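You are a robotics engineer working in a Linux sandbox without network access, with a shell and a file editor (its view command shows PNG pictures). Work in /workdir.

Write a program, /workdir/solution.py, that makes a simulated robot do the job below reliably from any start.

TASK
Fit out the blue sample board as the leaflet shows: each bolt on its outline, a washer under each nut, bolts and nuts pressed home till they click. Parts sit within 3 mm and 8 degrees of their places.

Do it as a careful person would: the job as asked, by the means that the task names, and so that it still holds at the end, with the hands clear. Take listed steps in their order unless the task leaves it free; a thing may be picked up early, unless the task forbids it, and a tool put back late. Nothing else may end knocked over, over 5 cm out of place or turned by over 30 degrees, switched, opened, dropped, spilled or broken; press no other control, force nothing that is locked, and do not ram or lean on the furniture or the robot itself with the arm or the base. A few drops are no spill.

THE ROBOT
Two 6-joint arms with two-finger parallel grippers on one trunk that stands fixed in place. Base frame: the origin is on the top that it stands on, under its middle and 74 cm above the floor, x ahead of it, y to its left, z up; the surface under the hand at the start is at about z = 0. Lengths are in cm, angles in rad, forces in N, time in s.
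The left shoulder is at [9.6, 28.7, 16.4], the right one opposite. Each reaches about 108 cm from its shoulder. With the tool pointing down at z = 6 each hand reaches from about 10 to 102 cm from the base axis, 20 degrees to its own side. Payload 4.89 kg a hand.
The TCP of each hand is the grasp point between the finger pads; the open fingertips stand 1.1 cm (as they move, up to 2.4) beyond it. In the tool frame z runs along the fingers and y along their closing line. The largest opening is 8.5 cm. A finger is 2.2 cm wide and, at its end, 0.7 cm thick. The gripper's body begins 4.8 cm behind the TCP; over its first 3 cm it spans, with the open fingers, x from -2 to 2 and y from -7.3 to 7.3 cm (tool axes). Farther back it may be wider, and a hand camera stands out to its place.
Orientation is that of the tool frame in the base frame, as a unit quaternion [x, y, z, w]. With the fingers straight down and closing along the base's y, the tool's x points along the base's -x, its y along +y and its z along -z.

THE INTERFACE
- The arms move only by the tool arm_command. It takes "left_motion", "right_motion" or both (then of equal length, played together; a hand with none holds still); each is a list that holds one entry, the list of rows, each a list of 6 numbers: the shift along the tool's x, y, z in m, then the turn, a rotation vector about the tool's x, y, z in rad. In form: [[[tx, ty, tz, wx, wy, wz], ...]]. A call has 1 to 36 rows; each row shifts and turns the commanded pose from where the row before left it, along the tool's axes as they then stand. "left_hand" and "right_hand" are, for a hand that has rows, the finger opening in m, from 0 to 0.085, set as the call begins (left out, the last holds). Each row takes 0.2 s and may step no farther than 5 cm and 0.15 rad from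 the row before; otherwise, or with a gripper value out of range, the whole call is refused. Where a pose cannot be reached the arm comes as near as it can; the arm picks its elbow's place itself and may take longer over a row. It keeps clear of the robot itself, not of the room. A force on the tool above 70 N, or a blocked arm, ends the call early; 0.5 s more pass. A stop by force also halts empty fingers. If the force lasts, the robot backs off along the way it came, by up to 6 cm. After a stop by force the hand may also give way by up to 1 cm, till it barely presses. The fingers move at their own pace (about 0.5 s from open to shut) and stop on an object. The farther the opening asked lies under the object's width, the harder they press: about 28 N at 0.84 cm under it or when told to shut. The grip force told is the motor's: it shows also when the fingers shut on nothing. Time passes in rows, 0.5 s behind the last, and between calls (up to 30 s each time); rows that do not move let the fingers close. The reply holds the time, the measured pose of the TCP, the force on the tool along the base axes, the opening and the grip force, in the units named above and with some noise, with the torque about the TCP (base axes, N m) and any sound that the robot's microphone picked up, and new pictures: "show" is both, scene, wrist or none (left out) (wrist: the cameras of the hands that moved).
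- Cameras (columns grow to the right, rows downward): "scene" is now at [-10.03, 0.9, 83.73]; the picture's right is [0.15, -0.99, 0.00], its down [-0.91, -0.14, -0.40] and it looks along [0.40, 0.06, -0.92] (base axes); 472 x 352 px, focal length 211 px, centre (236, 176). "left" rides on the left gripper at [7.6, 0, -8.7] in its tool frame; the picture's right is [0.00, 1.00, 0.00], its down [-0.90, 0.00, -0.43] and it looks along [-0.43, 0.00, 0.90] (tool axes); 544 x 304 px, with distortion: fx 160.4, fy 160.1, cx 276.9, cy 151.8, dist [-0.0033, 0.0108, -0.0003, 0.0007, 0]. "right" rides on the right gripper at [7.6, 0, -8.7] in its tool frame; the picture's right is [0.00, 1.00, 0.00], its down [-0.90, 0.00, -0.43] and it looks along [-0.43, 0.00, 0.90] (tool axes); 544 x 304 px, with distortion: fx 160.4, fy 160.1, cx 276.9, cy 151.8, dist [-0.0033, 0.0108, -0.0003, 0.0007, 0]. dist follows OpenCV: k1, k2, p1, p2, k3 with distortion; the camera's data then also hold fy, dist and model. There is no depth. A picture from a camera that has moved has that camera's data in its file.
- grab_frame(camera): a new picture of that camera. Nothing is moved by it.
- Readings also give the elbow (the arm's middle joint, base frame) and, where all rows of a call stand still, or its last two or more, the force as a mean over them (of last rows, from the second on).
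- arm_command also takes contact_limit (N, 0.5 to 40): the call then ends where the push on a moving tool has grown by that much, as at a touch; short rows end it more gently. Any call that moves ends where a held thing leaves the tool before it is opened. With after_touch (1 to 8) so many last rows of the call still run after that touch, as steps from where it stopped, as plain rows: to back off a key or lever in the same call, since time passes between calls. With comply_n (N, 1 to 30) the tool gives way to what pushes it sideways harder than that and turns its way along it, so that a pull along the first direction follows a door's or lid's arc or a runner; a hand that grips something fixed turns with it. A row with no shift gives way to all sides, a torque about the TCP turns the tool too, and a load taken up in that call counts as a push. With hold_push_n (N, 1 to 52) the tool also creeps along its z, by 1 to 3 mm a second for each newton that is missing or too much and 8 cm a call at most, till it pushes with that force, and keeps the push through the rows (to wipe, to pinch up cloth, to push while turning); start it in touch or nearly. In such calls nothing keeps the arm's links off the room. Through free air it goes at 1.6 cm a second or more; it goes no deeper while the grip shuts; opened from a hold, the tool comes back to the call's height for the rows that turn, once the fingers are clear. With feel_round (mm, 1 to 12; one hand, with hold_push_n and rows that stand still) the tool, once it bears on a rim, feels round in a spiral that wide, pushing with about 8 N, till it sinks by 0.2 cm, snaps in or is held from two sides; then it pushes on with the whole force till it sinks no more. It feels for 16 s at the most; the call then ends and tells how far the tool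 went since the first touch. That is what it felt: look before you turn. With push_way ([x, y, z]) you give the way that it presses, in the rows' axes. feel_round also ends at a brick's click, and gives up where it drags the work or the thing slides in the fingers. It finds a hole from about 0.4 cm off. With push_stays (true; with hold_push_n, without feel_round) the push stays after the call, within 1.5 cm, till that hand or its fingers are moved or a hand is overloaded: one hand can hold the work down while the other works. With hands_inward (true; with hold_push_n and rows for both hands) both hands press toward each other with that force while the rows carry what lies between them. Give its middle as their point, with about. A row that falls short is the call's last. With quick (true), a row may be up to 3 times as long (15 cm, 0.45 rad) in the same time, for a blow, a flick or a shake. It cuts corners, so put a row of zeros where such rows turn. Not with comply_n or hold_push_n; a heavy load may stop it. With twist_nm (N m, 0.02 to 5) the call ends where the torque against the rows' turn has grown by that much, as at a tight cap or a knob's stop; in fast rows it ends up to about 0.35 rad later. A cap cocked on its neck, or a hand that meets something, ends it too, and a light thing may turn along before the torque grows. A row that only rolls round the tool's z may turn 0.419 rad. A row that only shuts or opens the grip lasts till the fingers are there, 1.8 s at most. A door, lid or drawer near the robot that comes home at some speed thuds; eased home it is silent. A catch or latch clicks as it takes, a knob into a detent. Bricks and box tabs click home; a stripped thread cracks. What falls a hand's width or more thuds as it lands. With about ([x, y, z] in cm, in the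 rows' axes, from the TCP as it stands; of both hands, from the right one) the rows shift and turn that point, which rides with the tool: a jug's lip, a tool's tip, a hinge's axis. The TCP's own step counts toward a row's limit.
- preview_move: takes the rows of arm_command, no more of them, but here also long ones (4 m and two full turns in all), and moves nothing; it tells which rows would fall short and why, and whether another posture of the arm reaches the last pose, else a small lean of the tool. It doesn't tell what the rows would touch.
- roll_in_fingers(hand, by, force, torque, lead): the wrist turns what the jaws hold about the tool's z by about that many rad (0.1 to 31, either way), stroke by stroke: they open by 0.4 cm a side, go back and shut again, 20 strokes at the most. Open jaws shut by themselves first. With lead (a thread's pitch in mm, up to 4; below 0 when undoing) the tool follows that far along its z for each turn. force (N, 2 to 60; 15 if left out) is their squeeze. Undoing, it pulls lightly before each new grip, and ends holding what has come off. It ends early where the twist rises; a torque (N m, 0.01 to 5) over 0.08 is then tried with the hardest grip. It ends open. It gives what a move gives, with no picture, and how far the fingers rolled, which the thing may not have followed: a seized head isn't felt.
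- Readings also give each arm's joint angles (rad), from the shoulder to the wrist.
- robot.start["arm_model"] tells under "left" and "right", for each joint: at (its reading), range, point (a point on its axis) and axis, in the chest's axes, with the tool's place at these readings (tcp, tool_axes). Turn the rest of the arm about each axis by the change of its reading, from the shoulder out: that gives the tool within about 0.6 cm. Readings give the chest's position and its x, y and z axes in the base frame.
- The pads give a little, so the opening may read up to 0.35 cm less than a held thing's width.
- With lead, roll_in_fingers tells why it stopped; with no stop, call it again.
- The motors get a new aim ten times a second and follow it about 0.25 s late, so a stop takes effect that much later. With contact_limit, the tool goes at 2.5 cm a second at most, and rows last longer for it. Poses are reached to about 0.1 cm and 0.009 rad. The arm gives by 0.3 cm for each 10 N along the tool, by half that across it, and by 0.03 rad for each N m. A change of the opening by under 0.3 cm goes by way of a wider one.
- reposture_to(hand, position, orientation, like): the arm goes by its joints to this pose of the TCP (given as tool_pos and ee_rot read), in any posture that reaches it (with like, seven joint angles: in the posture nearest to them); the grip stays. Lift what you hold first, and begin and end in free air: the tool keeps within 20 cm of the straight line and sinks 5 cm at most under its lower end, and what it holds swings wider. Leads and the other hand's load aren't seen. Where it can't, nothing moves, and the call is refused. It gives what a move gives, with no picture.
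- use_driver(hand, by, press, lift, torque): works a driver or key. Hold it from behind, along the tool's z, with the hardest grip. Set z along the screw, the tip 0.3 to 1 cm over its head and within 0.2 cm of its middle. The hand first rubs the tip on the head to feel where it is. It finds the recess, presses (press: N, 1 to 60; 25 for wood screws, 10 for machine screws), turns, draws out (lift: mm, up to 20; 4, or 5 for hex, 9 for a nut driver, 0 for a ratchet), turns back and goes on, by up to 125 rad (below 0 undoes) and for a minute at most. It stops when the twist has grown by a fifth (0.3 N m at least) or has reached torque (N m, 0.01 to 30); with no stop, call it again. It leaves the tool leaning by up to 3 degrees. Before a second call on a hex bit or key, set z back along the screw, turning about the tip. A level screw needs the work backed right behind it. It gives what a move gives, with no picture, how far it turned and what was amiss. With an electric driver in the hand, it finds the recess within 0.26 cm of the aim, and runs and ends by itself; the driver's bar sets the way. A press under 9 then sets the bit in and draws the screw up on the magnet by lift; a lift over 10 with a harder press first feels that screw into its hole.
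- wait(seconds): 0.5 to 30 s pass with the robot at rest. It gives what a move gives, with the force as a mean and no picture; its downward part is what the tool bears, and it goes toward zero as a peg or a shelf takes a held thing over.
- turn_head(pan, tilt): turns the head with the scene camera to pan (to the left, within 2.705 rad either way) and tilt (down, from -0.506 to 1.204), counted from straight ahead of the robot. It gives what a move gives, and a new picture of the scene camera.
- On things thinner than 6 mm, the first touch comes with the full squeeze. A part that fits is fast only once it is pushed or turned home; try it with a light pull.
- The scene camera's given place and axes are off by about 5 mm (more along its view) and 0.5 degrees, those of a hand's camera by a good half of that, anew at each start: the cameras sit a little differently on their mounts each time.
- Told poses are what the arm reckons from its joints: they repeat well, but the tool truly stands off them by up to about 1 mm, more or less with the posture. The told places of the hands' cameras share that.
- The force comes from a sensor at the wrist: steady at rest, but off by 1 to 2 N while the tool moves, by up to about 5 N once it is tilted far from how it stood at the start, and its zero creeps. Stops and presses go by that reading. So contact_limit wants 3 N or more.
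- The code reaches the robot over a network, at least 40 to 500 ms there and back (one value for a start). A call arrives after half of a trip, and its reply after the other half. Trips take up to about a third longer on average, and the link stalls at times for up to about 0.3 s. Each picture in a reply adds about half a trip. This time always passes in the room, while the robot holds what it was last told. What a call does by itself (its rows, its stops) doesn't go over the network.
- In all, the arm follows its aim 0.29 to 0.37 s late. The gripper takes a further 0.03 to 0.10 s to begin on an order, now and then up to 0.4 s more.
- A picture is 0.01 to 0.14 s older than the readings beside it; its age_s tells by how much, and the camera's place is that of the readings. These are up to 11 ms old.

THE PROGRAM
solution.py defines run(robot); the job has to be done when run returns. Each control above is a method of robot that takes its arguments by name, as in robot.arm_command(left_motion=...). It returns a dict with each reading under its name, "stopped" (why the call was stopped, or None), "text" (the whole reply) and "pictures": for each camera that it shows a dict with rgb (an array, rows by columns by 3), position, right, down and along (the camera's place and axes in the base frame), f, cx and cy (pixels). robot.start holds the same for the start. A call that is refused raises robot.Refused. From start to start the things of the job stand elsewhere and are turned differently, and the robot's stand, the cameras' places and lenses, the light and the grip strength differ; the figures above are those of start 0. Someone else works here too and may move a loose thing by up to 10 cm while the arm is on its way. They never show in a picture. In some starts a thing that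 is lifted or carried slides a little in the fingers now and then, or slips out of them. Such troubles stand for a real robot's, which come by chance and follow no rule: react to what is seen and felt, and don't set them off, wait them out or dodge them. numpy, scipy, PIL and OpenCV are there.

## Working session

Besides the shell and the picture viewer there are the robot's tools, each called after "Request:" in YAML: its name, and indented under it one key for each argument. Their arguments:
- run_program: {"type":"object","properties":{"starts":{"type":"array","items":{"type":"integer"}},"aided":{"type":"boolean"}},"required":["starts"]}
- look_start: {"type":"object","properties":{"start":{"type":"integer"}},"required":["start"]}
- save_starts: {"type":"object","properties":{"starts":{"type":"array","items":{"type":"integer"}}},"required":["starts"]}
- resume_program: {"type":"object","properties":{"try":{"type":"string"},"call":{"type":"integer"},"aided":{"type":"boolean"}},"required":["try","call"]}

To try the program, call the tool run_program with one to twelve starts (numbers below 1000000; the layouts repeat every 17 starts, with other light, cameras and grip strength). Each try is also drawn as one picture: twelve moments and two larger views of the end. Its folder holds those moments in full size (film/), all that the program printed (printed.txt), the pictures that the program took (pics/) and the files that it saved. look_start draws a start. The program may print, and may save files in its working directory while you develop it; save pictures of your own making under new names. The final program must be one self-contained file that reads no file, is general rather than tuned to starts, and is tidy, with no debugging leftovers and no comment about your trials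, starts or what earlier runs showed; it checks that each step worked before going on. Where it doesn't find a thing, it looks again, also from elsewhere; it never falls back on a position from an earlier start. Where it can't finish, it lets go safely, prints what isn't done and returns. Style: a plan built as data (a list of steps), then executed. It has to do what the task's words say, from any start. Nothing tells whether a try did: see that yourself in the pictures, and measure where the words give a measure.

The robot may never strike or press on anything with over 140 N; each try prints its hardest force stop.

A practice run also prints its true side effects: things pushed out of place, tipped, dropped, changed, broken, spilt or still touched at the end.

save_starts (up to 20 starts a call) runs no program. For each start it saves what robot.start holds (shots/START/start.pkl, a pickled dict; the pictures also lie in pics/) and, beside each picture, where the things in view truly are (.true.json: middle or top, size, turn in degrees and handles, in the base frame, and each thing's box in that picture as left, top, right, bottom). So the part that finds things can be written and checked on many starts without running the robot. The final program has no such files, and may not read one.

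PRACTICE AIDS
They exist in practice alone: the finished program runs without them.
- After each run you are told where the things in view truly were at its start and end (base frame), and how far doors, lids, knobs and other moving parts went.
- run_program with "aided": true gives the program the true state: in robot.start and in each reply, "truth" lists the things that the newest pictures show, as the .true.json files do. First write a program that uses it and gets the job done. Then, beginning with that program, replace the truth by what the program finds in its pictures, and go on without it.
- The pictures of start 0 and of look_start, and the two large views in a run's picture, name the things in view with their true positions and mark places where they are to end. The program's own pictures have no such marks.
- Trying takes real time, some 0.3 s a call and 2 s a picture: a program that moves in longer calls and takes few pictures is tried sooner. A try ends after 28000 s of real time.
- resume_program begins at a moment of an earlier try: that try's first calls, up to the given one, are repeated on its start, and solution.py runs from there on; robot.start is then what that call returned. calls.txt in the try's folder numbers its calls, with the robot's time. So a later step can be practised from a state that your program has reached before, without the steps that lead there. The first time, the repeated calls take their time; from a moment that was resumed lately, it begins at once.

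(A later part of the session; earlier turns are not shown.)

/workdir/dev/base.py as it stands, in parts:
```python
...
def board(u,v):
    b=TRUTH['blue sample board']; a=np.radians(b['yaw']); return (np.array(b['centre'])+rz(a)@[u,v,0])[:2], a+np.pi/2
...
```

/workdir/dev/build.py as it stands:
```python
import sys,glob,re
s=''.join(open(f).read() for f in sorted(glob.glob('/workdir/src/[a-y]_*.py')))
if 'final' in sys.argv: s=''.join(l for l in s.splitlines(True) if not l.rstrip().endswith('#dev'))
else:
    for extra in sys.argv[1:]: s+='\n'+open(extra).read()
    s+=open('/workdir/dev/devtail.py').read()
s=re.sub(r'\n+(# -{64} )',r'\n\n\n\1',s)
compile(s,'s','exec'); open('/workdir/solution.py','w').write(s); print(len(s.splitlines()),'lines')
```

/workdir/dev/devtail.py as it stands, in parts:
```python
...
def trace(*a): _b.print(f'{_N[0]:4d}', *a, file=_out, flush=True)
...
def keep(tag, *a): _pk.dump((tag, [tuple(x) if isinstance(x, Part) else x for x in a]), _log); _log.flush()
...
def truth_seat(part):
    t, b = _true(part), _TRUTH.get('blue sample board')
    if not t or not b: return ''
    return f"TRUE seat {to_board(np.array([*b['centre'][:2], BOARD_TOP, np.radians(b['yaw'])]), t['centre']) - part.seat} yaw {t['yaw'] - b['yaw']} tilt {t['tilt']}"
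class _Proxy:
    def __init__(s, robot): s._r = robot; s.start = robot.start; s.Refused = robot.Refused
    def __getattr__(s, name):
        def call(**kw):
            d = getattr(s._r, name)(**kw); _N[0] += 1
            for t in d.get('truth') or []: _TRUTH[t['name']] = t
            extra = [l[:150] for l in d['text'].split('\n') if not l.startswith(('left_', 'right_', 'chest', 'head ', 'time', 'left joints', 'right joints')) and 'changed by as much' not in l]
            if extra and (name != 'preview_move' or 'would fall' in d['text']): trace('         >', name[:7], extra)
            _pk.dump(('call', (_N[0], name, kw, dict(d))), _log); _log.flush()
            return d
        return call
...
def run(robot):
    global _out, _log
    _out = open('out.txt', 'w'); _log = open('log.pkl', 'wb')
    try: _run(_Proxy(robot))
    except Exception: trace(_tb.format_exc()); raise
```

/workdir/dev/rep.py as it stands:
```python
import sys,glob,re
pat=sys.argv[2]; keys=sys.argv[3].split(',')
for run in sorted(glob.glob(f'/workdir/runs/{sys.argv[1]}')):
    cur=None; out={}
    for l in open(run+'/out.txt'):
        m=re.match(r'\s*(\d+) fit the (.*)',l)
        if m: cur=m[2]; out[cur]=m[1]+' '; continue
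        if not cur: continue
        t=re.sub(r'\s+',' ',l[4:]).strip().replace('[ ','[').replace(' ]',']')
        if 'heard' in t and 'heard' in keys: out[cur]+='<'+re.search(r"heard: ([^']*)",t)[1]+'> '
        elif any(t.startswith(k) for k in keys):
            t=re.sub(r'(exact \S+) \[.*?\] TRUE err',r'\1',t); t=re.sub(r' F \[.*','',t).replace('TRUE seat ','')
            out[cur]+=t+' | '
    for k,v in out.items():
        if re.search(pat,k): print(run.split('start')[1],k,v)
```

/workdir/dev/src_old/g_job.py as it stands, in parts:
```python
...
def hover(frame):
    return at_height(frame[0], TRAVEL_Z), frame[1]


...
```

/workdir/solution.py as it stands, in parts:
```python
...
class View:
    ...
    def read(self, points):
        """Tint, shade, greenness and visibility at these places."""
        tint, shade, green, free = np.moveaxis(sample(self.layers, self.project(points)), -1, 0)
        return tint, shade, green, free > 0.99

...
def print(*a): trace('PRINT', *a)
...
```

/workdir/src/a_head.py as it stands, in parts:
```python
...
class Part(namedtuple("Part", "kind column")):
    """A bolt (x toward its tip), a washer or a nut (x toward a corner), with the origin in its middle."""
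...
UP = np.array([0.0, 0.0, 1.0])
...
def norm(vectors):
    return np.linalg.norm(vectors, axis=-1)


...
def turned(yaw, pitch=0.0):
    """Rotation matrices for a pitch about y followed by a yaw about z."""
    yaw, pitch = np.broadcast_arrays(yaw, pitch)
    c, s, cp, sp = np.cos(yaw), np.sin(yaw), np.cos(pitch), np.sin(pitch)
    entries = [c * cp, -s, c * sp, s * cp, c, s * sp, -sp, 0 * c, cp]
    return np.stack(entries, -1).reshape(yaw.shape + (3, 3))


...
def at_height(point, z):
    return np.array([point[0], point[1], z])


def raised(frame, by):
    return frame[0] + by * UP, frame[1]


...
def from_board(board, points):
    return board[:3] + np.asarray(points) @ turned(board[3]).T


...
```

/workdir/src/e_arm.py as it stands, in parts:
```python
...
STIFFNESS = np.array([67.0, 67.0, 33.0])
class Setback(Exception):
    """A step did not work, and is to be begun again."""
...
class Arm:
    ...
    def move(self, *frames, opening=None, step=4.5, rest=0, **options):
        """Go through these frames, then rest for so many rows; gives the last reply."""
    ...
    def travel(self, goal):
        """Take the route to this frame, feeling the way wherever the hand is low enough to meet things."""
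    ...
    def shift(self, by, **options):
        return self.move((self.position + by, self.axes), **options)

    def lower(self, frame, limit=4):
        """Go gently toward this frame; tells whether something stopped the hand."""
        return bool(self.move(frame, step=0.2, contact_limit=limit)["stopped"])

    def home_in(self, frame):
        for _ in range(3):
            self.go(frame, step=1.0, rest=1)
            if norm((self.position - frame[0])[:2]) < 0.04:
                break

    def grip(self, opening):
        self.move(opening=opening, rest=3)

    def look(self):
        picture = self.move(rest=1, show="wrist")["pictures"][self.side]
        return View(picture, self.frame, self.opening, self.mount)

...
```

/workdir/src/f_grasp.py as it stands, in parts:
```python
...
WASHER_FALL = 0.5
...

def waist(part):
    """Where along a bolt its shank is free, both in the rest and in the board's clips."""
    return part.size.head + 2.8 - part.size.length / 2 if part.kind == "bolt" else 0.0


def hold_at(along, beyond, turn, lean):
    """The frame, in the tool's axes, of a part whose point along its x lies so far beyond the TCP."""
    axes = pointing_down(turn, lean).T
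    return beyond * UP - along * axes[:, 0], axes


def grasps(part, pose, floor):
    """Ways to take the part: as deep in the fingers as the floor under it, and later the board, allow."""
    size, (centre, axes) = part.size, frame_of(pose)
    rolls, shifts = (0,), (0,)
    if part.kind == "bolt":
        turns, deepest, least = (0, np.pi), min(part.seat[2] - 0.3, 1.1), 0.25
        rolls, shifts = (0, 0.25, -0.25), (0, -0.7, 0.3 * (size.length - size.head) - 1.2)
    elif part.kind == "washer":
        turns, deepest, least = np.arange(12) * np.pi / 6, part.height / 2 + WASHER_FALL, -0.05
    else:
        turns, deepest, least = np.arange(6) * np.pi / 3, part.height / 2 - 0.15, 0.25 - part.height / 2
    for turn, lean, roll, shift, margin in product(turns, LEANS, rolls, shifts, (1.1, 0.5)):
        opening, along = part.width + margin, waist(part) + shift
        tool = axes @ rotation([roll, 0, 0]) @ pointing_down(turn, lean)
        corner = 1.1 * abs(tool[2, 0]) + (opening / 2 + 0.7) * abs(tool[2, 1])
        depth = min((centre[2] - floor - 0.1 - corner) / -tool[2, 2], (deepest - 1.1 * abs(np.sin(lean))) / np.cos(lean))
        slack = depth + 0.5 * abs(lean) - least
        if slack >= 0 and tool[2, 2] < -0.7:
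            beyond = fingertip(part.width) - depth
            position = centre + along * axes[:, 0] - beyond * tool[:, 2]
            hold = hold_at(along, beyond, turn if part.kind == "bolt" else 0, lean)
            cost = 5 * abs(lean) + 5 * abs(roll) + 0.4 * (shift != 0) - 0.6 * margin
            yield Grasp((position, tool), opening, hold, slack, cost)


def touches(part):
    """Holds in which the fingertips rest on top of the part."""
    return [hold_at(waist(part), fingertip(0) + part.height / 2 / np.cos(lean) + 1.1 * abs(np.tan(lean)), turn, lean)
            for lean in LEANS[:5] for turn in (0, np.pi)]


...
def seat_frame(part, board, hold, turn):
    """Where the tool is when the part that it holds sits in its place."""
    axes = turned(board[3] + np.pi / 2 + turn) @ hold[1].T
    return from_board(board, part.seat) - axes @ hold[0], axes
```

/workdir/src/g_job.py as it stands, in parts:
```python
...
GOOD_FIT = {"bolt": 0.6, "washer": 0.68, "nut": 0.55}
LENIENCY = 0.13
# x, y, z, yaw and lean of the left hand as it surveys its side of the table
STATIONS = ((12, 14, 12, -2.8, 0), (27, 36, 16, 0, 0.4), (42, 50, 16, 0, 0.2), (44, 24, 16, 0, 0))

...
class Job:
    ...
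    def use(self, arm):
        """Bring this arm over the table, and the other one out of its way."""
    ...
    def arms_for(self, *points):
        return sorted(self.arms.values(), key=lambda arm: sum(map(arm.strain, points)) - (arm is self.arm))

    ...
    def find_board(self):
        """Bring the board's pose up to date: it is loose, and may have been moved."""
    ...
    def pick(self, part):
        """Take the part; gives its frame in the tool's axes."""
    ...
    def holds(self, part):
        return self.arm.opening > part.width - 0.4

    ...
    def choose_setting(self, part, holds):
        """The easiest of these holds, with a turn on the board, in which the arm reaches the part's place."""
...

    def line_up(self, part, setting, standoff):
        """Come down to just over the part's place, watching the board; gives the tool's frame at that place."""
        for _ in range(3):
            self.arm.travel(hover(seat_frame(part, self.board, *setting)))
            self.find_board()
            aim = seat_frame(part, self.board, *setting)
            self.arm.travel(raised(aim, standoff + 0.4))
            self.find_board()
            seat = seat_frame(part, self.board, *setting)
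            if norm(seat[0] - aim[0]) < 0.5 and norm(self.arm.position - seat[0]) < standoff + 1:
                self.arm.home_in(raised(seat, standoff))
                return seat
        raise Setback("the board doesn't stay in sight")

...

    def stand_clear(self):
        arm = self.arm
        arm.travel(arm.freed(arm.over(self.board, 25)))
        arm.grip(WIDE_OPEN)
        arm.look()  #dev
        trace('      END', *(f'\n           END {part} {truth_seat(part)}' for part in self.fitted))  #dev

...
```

View /workdir/v/b.png

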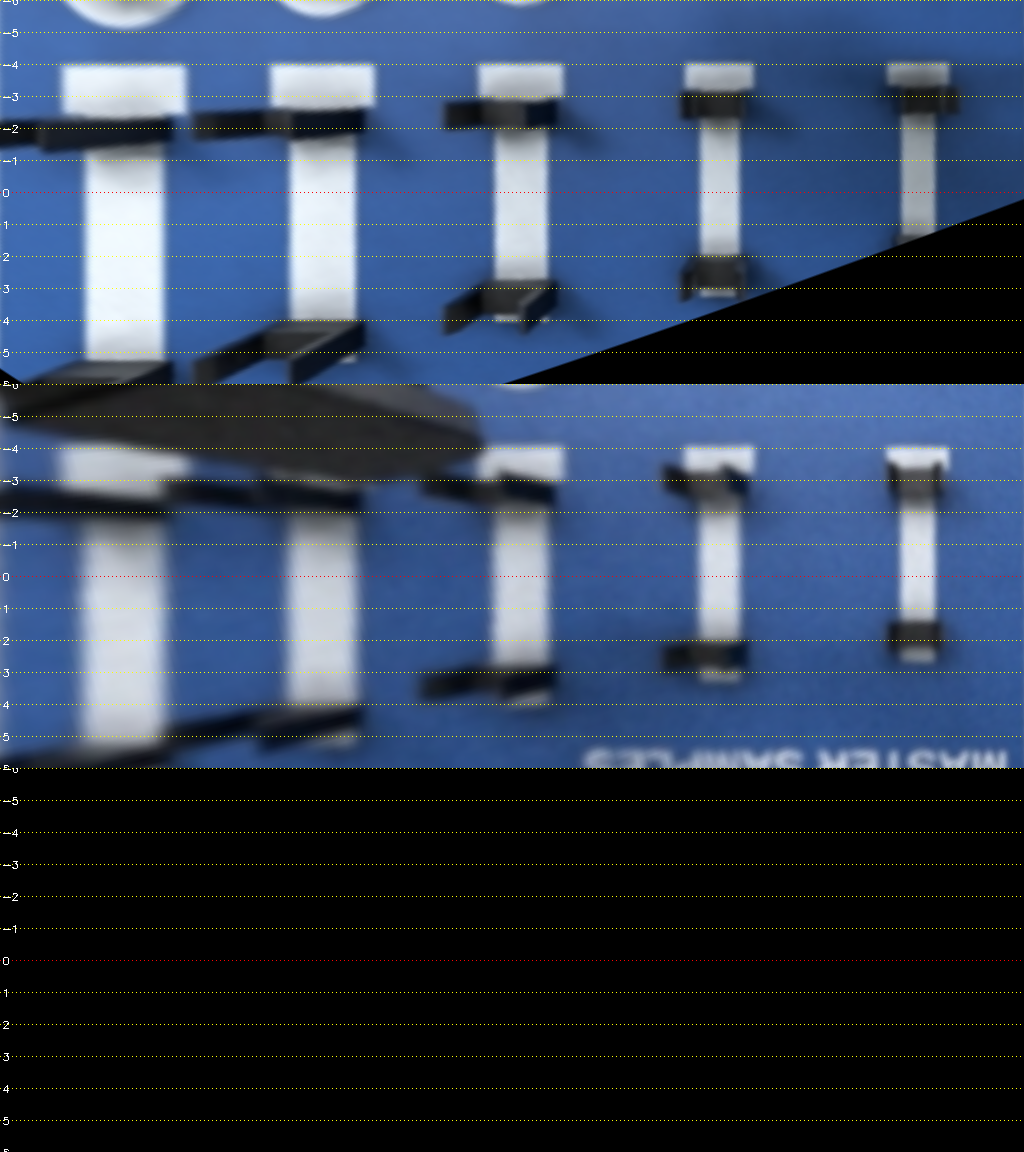

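View /workdir/v/a.png

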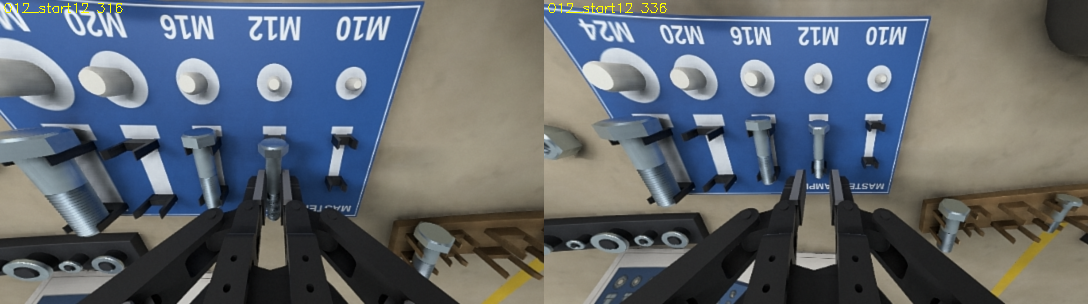

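```bash
cd /workdir && python3 - <<'E'
import re,glob,collections,numpy as np
D=collections.defaultdict(list)
for r in glob.glob('runs/012*/out.txt'):
    t=open(r).read()
    for m in re.finditer(r'touch (M\d+ \w+) \[(.*?)\].*?repressed (\S+)',t,re.S):
        P=[np.array(v.split(),float) for v in re.findall(r'press \[(.*?)\]',m[0])]; g=float(m[2].split()[2])
        D[m[1]].append((g,g+P[-1][2]-P[0][2],int(m[3]),len(re.findall('pop',m[0]))))
for k,v in sorted(D.items()): v=np.array(v); print(k,len(v),'touch',v[:,0].min(),v[:,0].max(),'end',v[:,1].min().round(2),v[:,1].max().round(2),'clicks',collections.Counter(v[:,2].tolist()),'pops',v[:,3].sum())
G=collections.defaultdict(list)
for r in glob.glob('runs/012*/out.txt')+glob.glob('runs/008*/out.txt'):
    for l in open(r):
        m=re.match(r'\s*\d+ fit the (.*)',l)
        if m: cur=m[1]
        m=re.match(r'\s*\d+ +grip (\S+)',l)
        if m: G[cur].append(float(m[1]))
for k,v in sorted(G.items()): print(k,sorted(set(v)))
E
python3 dev/rep.py '012_start[01]' 'washer|nut' exact,in,felt,done,heard | cut -c1-200;  python3 dev/rep.py '012_start12' 'washer|nut' exact,in,felt,done | cut -c1-200; ls -l --time-style=full-iso runs/012*/{solution.py,out.txt} | cut -c30-
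```

```text
M10 bolt 18 touch -0.09 -0.01 end -0.11 -0.04 clicks Counter({0.0: 16, 1.0: 2}) pops 0.0
M10 nut 8 touch 0.06 0.1 end 0.04 0.09 clicks Counter({0.0: 8}) pops 0.0
M12 bolt 19 touch 0.01 0.88 end 0.01 0.83 clicks Counter({0.0: 18, 1.0: 1}) pops 0.0
M12 nut 8 touch 0.09 0.11 end 0.07 0.09 clicks Counter({0.0: 8}) pops 0.0
M16 bolt 18 touch -0.08 0.01 end -0.09 0.0 clicks Counter({0.0: 16, 1.0: 2}) pops 0.0
M16 nut 8 touch 0.04 0.09 end 0.03 0.07 clicks Counter({0.0: 8}) pops 0.0
M20 bolt 13 touch -0.06 -0.01 end -0.07 -0.02 clicks Counter({0.0: 12, 1.0: 1}) pops 0.0
M20 nut 8 touch 0.04 0.08 end 0.03 0.08 clicks Counter({0.0: 8}) pops 0.0
M24 bolt 18 touch -0.09 0.01 end -0.1 -0.0 clicks Counter({0.0: 16, 1.0: 2}) pops 0.0
M24 nut 8 touch 0.04 0.08 end 0.03 0.06 clicks Counter({0.0: 8}) pops 0.0
M10 bolt [0.91, 0.92, 0.93, 0.94, 0.96, 1.73]
M10 nut [1.66, 1.67, 1.68, 1.71, 1.72, 1.73]
M10 washer [1.92, 1.95, 1.96, 1.97, 1.99, 2.0, 2.02]
M12 bolt [1.12, 1.15, 1.16]
M12 nut [1.88, 1.89, 1.91, 1.92, 1.93]
M12 washer [2.32, 2.34, 2.35, 2.37, 2.38, 2.4, 2.41]
M16 bolt [1.5, 1.51, 1.52, 1.56, 1.57]
M16 nut [2.39, 2.4, 2.41, 2.42]
M16 washer [2.93, 2.95, 2.96, 2.97, 2.99, 3.0]
M20 bolt [1.91, 1.92, 1.93, 1.95, 1.96, 2.72]
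M20 nut [2.99, 3.0, 3.01]
M20 washer [3.59, 3.63, 3.64, 3.65, 3.67, 3.68]
M24 bolt [2.32, 2.33, 2.35, 2.37, 2.38, 3.11]
M24 nut [3.59, 3.6]
M24 washer [4.28, 4.32, 4.35, 4.36, 4.37, 4.38, 4.39, 4.4]
0 M24 washer 305 exact 0.95 [-0.05 0.03 0.09] yaw 0 tilt 0 | in [0.01 -0.03 0.6] | done 0 [0.09 -0. 0.03] yaw 90.0 tilt 0 | 
0 M20 washer 340 exact 0.94 [-0.03 0.03 0.01] yaw 0 tilt 0 | in [0.04 0.02 0.64] | done 0 [-0.01 0.1 0.08] yaw 99.0 tilt 0 | 
0 M16 washer 375 exact 0.94 [-0.05 0.01 0.] yaw 0 tilt 0 | in [0.03 0.02 0.53] | done 0 [-0.01 0. 0.08] yaw 90.0 tilt 0 | 
0 M12 washer 410 exact 0.92 [-0.05 -0.01 0.05] yaw 0 tilt 0 | in [0.04 -0.01 0.51] | done 0 [-0.01 0.1 0.01] yaw 270.0 tilt 0 | 
0 M10 washer 445 exact 0.94 [-0.05 0.01 0.04] yaw 0 tilt 0 | in [0.01 -0.04 0.64] | done 0 [-0.01 0. 0.03] yaw 105.0 tilt 0 | 
0 M24 nut 479 exact 0.66 [-0.02 -0.02 -0.05] yaw -0 tilt 0 | <snap> in [-0. 0.01 0.03] | done 1 [-0.01 -0. 0.08] yaw -60.0 tilt 0 | 
0 M20 nut 518 exact 0.74 [-0.1 -0.01 0.] yaw -0 tilt 0 | exact 0.68 [-0.04 -0.05 0.] yaw 1 tilt 0 | <snap> in [-0.06 0.02 0.05] | done 1 [-0.01 0. 0.03] yaw -61.0 tilt 0 | 
0 M16 nut 597 exact 0.73 [-0.05 0.05 -0.05] yaw -0 tilt 0 | <snap> in [-0.04 0.01 0.04] | done 1 [-0.01 0. 0.08] yaw 180.0 tilt 0 | 
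0 M12 nut 633 exact 0.84 [0.01 0.01 0.] yaw -3 tilt 0 | in [-0.02 -0.01 0.08] | <snap> done 1 [0.09 0. 0.08] yaw 181.0 tilt 0 | 
0 M10 nut 674 exact 0.69 [0.01 0.02 0.] yaw -1 tilt 0 | in [0.01 0.01 0.65] | <snap> done 1 [0.09 0. 0.03] yaw 0.0 tilt 0 | 
12 M24 washer 1091 exact 0.94 [-0.01 0.09 0.09] yaw 0 tilt 0 | in [-0.03 -0.01 2.19] | felt [-0.06 0.03 0.5] | done 0 [-0.01 0.1 0.03] yaw 90.0 tilt 0 | 
12 M20 washer 1127 exact 0.91 [0. 0.05 -0.01] yaw 0 tilt 0 | in [0. -0.02 0.48] | done 0 [-0.01 0. 0.08] yaw 92.0 tilt 0 | 
12 M16 washer 1160 exact 0.98 [-0.01 0.04 -0.07] yaw 0 tilt 0 | in [0.01 -0.01 0.52] | done 0 [-0.01 0. 0.08] yaw 62.0 tilt 0 | 
12 M12 washer 1193 exact 0.95 [-0.04 0. 0.01] yaw 0 tilt 0 | in [0.06 -0.04 0.52] | done 0 [-0.01 0. 0.01] yaw -88.0 tilt 0 | 
12 M10 washer 1230 exact 0.85 [-0.02 0.01 -0.03] yaw 0 tilt 0 | in [-0.01 0.02 0.44] | done 0 [-0.01 0. 0.03] yaw 112.0 tilt 0 | 
12 M24 nut 1268 exact 0.72 [-0. -0.01 -0.05] yaw 0 tilt 0 | in [-0.04 0.02 0.03] | done 1 [-0.01 -0. 0.08] yaw -60.0 tilt 0 | 
12 M20 nut 1304 exact 0.77 [-0. 0.04 0.] yaw 1 tilt 0 | in [-0.05 -0.03 0.41] | done 1 [0.09 0.1 0.03] yaw 0.0 tilt 0 | 
12 M16 nut 1342 exact 0.77 [0. -0.09 -0.05] yaw 1 tilt 0 | in [-0.07 0.02 0.03] | done 1 [-0.01 -0. 0.08] yaw 60.0 tilt 0 | 
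12 M12 nut 1380 exact 0.70 [-0.02 -0.11 0.] yaw 0 tilt 0 | in [-0.08 0.01 0.] | done 1 [-0.01 -0. 0.08] yaw 240.0 tilt 0 | 
12 M10 nut 1418 exact 0.86 [0.01 -0.01 0.] yaw -1 tilt 0 | in [-0. -0.04 0.19] | done 1 [-0.01 -0. 0.03] yaw 0.0 tilt 0 | 
4 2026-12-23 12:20:58.233764741 +0000 runs/012_start0/out.txt
0 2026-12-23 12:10:29.349204109 +0000 runs/012_start0/solution.py
1 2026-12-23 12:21:20.397765426 +0000 runs/012_start10/out.txt
0 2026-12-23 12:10:28.355522878 +0000 runs/012_start10/solution.py
8 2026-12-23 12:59:32.949836309 +0000 runs/012_start12/out.txt
0 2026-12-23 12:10:28.491659714 +0000 runs/012_start12/solution.py
0 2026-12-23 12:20:26.537763761 +0000 runs/012_start14/out.txt
0 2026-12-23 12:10:29.404238463 +0000 runs/012_start14/solution.py
```

```bash
cd /workdir && cat > dev/ed.py <<'E'
def sub(name,*pairs):
    import glob
    p=glob.glob(f'/workdir/src/{name}_*.py')[0] if len(name)==1 else name; s=open(p).read()
    for a,b in zip(pairs[::2],pairs[1::2]):
        if isinstance(a,tuple):
            i=s.index(a[0]); j=s.index(a[1],i) if a[1] else len(s); s=s[:i]+b+s[j:]
        else:
            assert s.count(a)==1,(s.count(a),a); s=s.replace(a,b)
    open(p,'w').write(s)
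E
python3 - <<'E'
exec(open('/workdir/dev/ed.py').read())
sub('f',('def waist','def hold_at'),'',
'''rolls, shifts = (0, 0.25, -0.25), (0, -0.7, 0.3 * (size.length - size.head) - 1.2)''',
'''# The shank's middle is free in the rest, and somewhat more of it between the board's clips.
        rolls, shifts = (0, 0.25, -0.25), (0, size.head + 2.5 - size.length / 2, 0.3 * size.length - 1.55)''',
'for turn, lean, roll, shift, margin in','for turn, lean, roll, along, margin in',
'opening, along = part.width + margin, waist(part) + shift','opening = part.width + margin',
'0.4 * (shift != 0)','(2 if centre[2] > part.lying_z + 1 else 0.3) * (along != 0)',
'hold_at(waist(part), ','hold_at(0, ')
sub('g',('    def line_up','    def stand_clear'),'''    def line_up(self, part, setting, offset):
        """Come down, watching the board, to this offset in its axes from the part's place; gives the tool's frame
        at that place."""
        def aim():
            position, axes = seat_frame(part, self.board, *setting)
            return position + turned(self.board[3]) @ offset, axes

        for _ in range(3):
            self.arm.travel(hover(aim()))
            self.find_board()
            self.arm.travel(raised(aim(), 0.4))
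            self.find_board()
            if norm(self.arm.position - aim()[0]) < 0.8:
                self.arm.home_in(aim())
                return seat_frame(part, self.board, *setting)
        raise Setback("the board doesn't stay in sight")

    def feel_for_clip(self, entry, unloaded):
        """Lower a bolt into the mouth of its clips, then slide it along till its head touches the first of them."""
        arm, onward = self.arm, turned(self.board[3])[:, 1]
        for _ in range(2):
            if not arm.lower(entry, 5):
                break
        for step in (BOLT_SETBACK - 0.1, 0.12, 0.12, 0.12, 0.12, 0.12):
            arm.shift(step * onward, rest=2)
            push = (unloaded - arm.force) @ onward
            trace('      slide', round((arm.position - entry[0]) @ onward - BOLT_SETBACK, 2), round(arm.position[2] - entry[0][2], 2), round(push, 1))  #dev
            if push > 3:
                arm.shift(-(push / STIFFNESS[0] + 0.1) * onward, rest=1)
                return
        raise Setback("its head doesn't meet the clip")

    def press(self, unloaded, clicks, most):
        """Push down step by step, giving way sideways, till the push has grown to the most; tells whether a
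        further click came before that."""
        arm = self.arm
        for _ in range(20):
            load = arm.force - unloaded
            trace('      press', arm.position, load, self.link.clicks - clicks)  #dev
            if self.link.clicks > clicks or load[2] > most:
                break
            arm.shift(np.append(np.clip(0.7 * load[:2] / STIFFNESS[:2], -0.1, 0.1), -0.15), rest=2)
        clicked = self.link.clicks > clicks
        arm.shift(0.7 * (arm.force - unloaded - 6 * UP) / STIFFNESS, rest=2)
        trace('      eased', arm.force - unloaded, self.link.clicks - clicks)  #dev
        return clicked

    def place(self, part, hold):
        """Set the part that the hand holds in its place, and let go of it."""
        arm, size, setting = self.arm, part.size, self.choose_setting(part, [hold])
        if setting is None:
            raise Setback("its place is out of reach")
        entry = (0, -BOLT_SETBACK, size.thread) if part.kind == "bolt" else (0, 0, size.washer_high + size.nut_high)
        seat = self.line_up(part, setting, entry + 0.9 * UP)
        keep('over', part, hold, self.board)  #dev
        trace('      over', truth_seat(part), 'F', arm.force)  #dev
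        if not self.holds(part):
            raise Setback("it has left the fingers")
        arm.move(rest=2)
        unloaded, clicks = arm.force, self.link.clicks
        if part.kind == "bolt":
            self.feel_for_clip((at_height(arm.position, seat[0][2] + 0.65 * size.thread), seat[1]), unloaded)
            seat = at_height(arm.position, seat[0][2]), seat[1]
        arm.lower(raised(seat, -0.2))
        trace('      in', arm.position - seat[0], 'F', arm.force - unloaded)  #dev
        on_peg = seat[0][2] + (WASHER_FALL + 0.45 if part.kind == "washer" else 0.7)
        if part.kind != "bolt" and arm.position[2] > on_peg:
            arm.move(rest=3, hold_push_n=8, feel_round=5, push_way=(-UP @ arm.axes).tolist())
            trace('      felt', arm.position - seat[0], 'F', arm.force - unloaded)  #dev
        if part.kind == "washer":
            home = self.holds(part) and arm.position[2] < on_peg
        else:
            home = self.link.clicks > clicks or self.holds(part)
            home = home and self.press(unloaded, clicks, 20)
        if not home:
            raise Setback("it didn't go home")
        arm.grip(part.width + 0.7)
        self.carried = None
        self.strays.pop(part, None)
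        self.fitted.append(part)
        arm.travel(hover(arm.frame))
        arm.look()  #dev
        keep('done', part, self.board)  #dev
        trace('      done', self.link.clicks - clicks, truth_seat(part))  #dev
        if part.kind != "washer" and self.link.clicks <= clicks:
            self.press_home(part)

    def press_home(self, part):
        """Press a part that lies in its place with the fingertips: a bolt on its shank, a nut on both sides of its peg."""
        for arm in self.arms_for(from_board(self.board, part.seat)):
            self.use(arm).grip(0.0 if part.kind == "bolt" else part.size.thread)
            setting = self.choose_setting(part, touches(part))
            if setting:
                break
        else:
            raise Setback(f"neither hand reaches the {part}")
        seat = self.line_up(part, setting, 1.2 * UP)
        unloaded, clicks = arm.force, self.link.clicks
        arm.lower(raised(seat, -0.2))
        trace('      touch', part, arm.position - seat[0], 'F', arm.force - unloaded)  #dev
        if not self.press(unloaded, clicks, 10) and abs(arm.position[2] - seat[0][2]) > 0.35:
            self.fitted.remove(part)
            self.strays[part] = arm.position
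            raise Setback(f"the {part} has left its place")
        arm.travel(hover(arm.frame))
        trace('      repressed', self.link.clicks - clicks, truth_seat(part))  #dev

    def fit(self, part):
        if part.kind == "nut" and Part("washer", part.column) not in self.fitted:
            raise Setback("its washer is missing")
        if part not in self.fitted:
            self.place(part, self.pick(part))

    def unclicked(self):
        return sum(part.kind != "washer" for part in self.fitted) - self.link.clicks

    def count_clicks(self):
        """Press the bolts and nuts once more for as long as one of them is loose; fit again any that has strayed."""
        for part in list(self.fitted):
            if part.kind != "washer" and self.unclicked() > 0:
                self.press_home(part)
        for part in list(self.strays):
            self.fit(part)
        trace('      clicks', self.link.clicks, 'short', self.unclicked())  #dev
        if self.unclicked() > 0:
            raise Setback(f"{self.unclicked()} of them didn't")

''','LENIENCY = 0.13\n','LENIENCY = 0.13\nBOLT_SETBACK = 0.35\n')
sub('/workdir/dev/devtail.py',"d = getattr(s._r, name)(**kw); _N[0] += 1\n","d = getattr(s._r, name)(**kw); _N[0] += 1\n            if _N[0] > _CAP[0]: raise _Enough\n",
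"class _Proxy:","class _Enough(Exception): pass\n_CAP = globals().get('_CAP', [1300])\nclass _Proxy:",
"    except Exception: trace","    except _Enough: trace('PRINT CAPPED')\n    except Exception: trace")
E
sed -i 's/BOLT_SETBACK/BOLT_LEEWAY/g' src/g_job.py; python3 dev/build.py
```

```text
1388 lines
```

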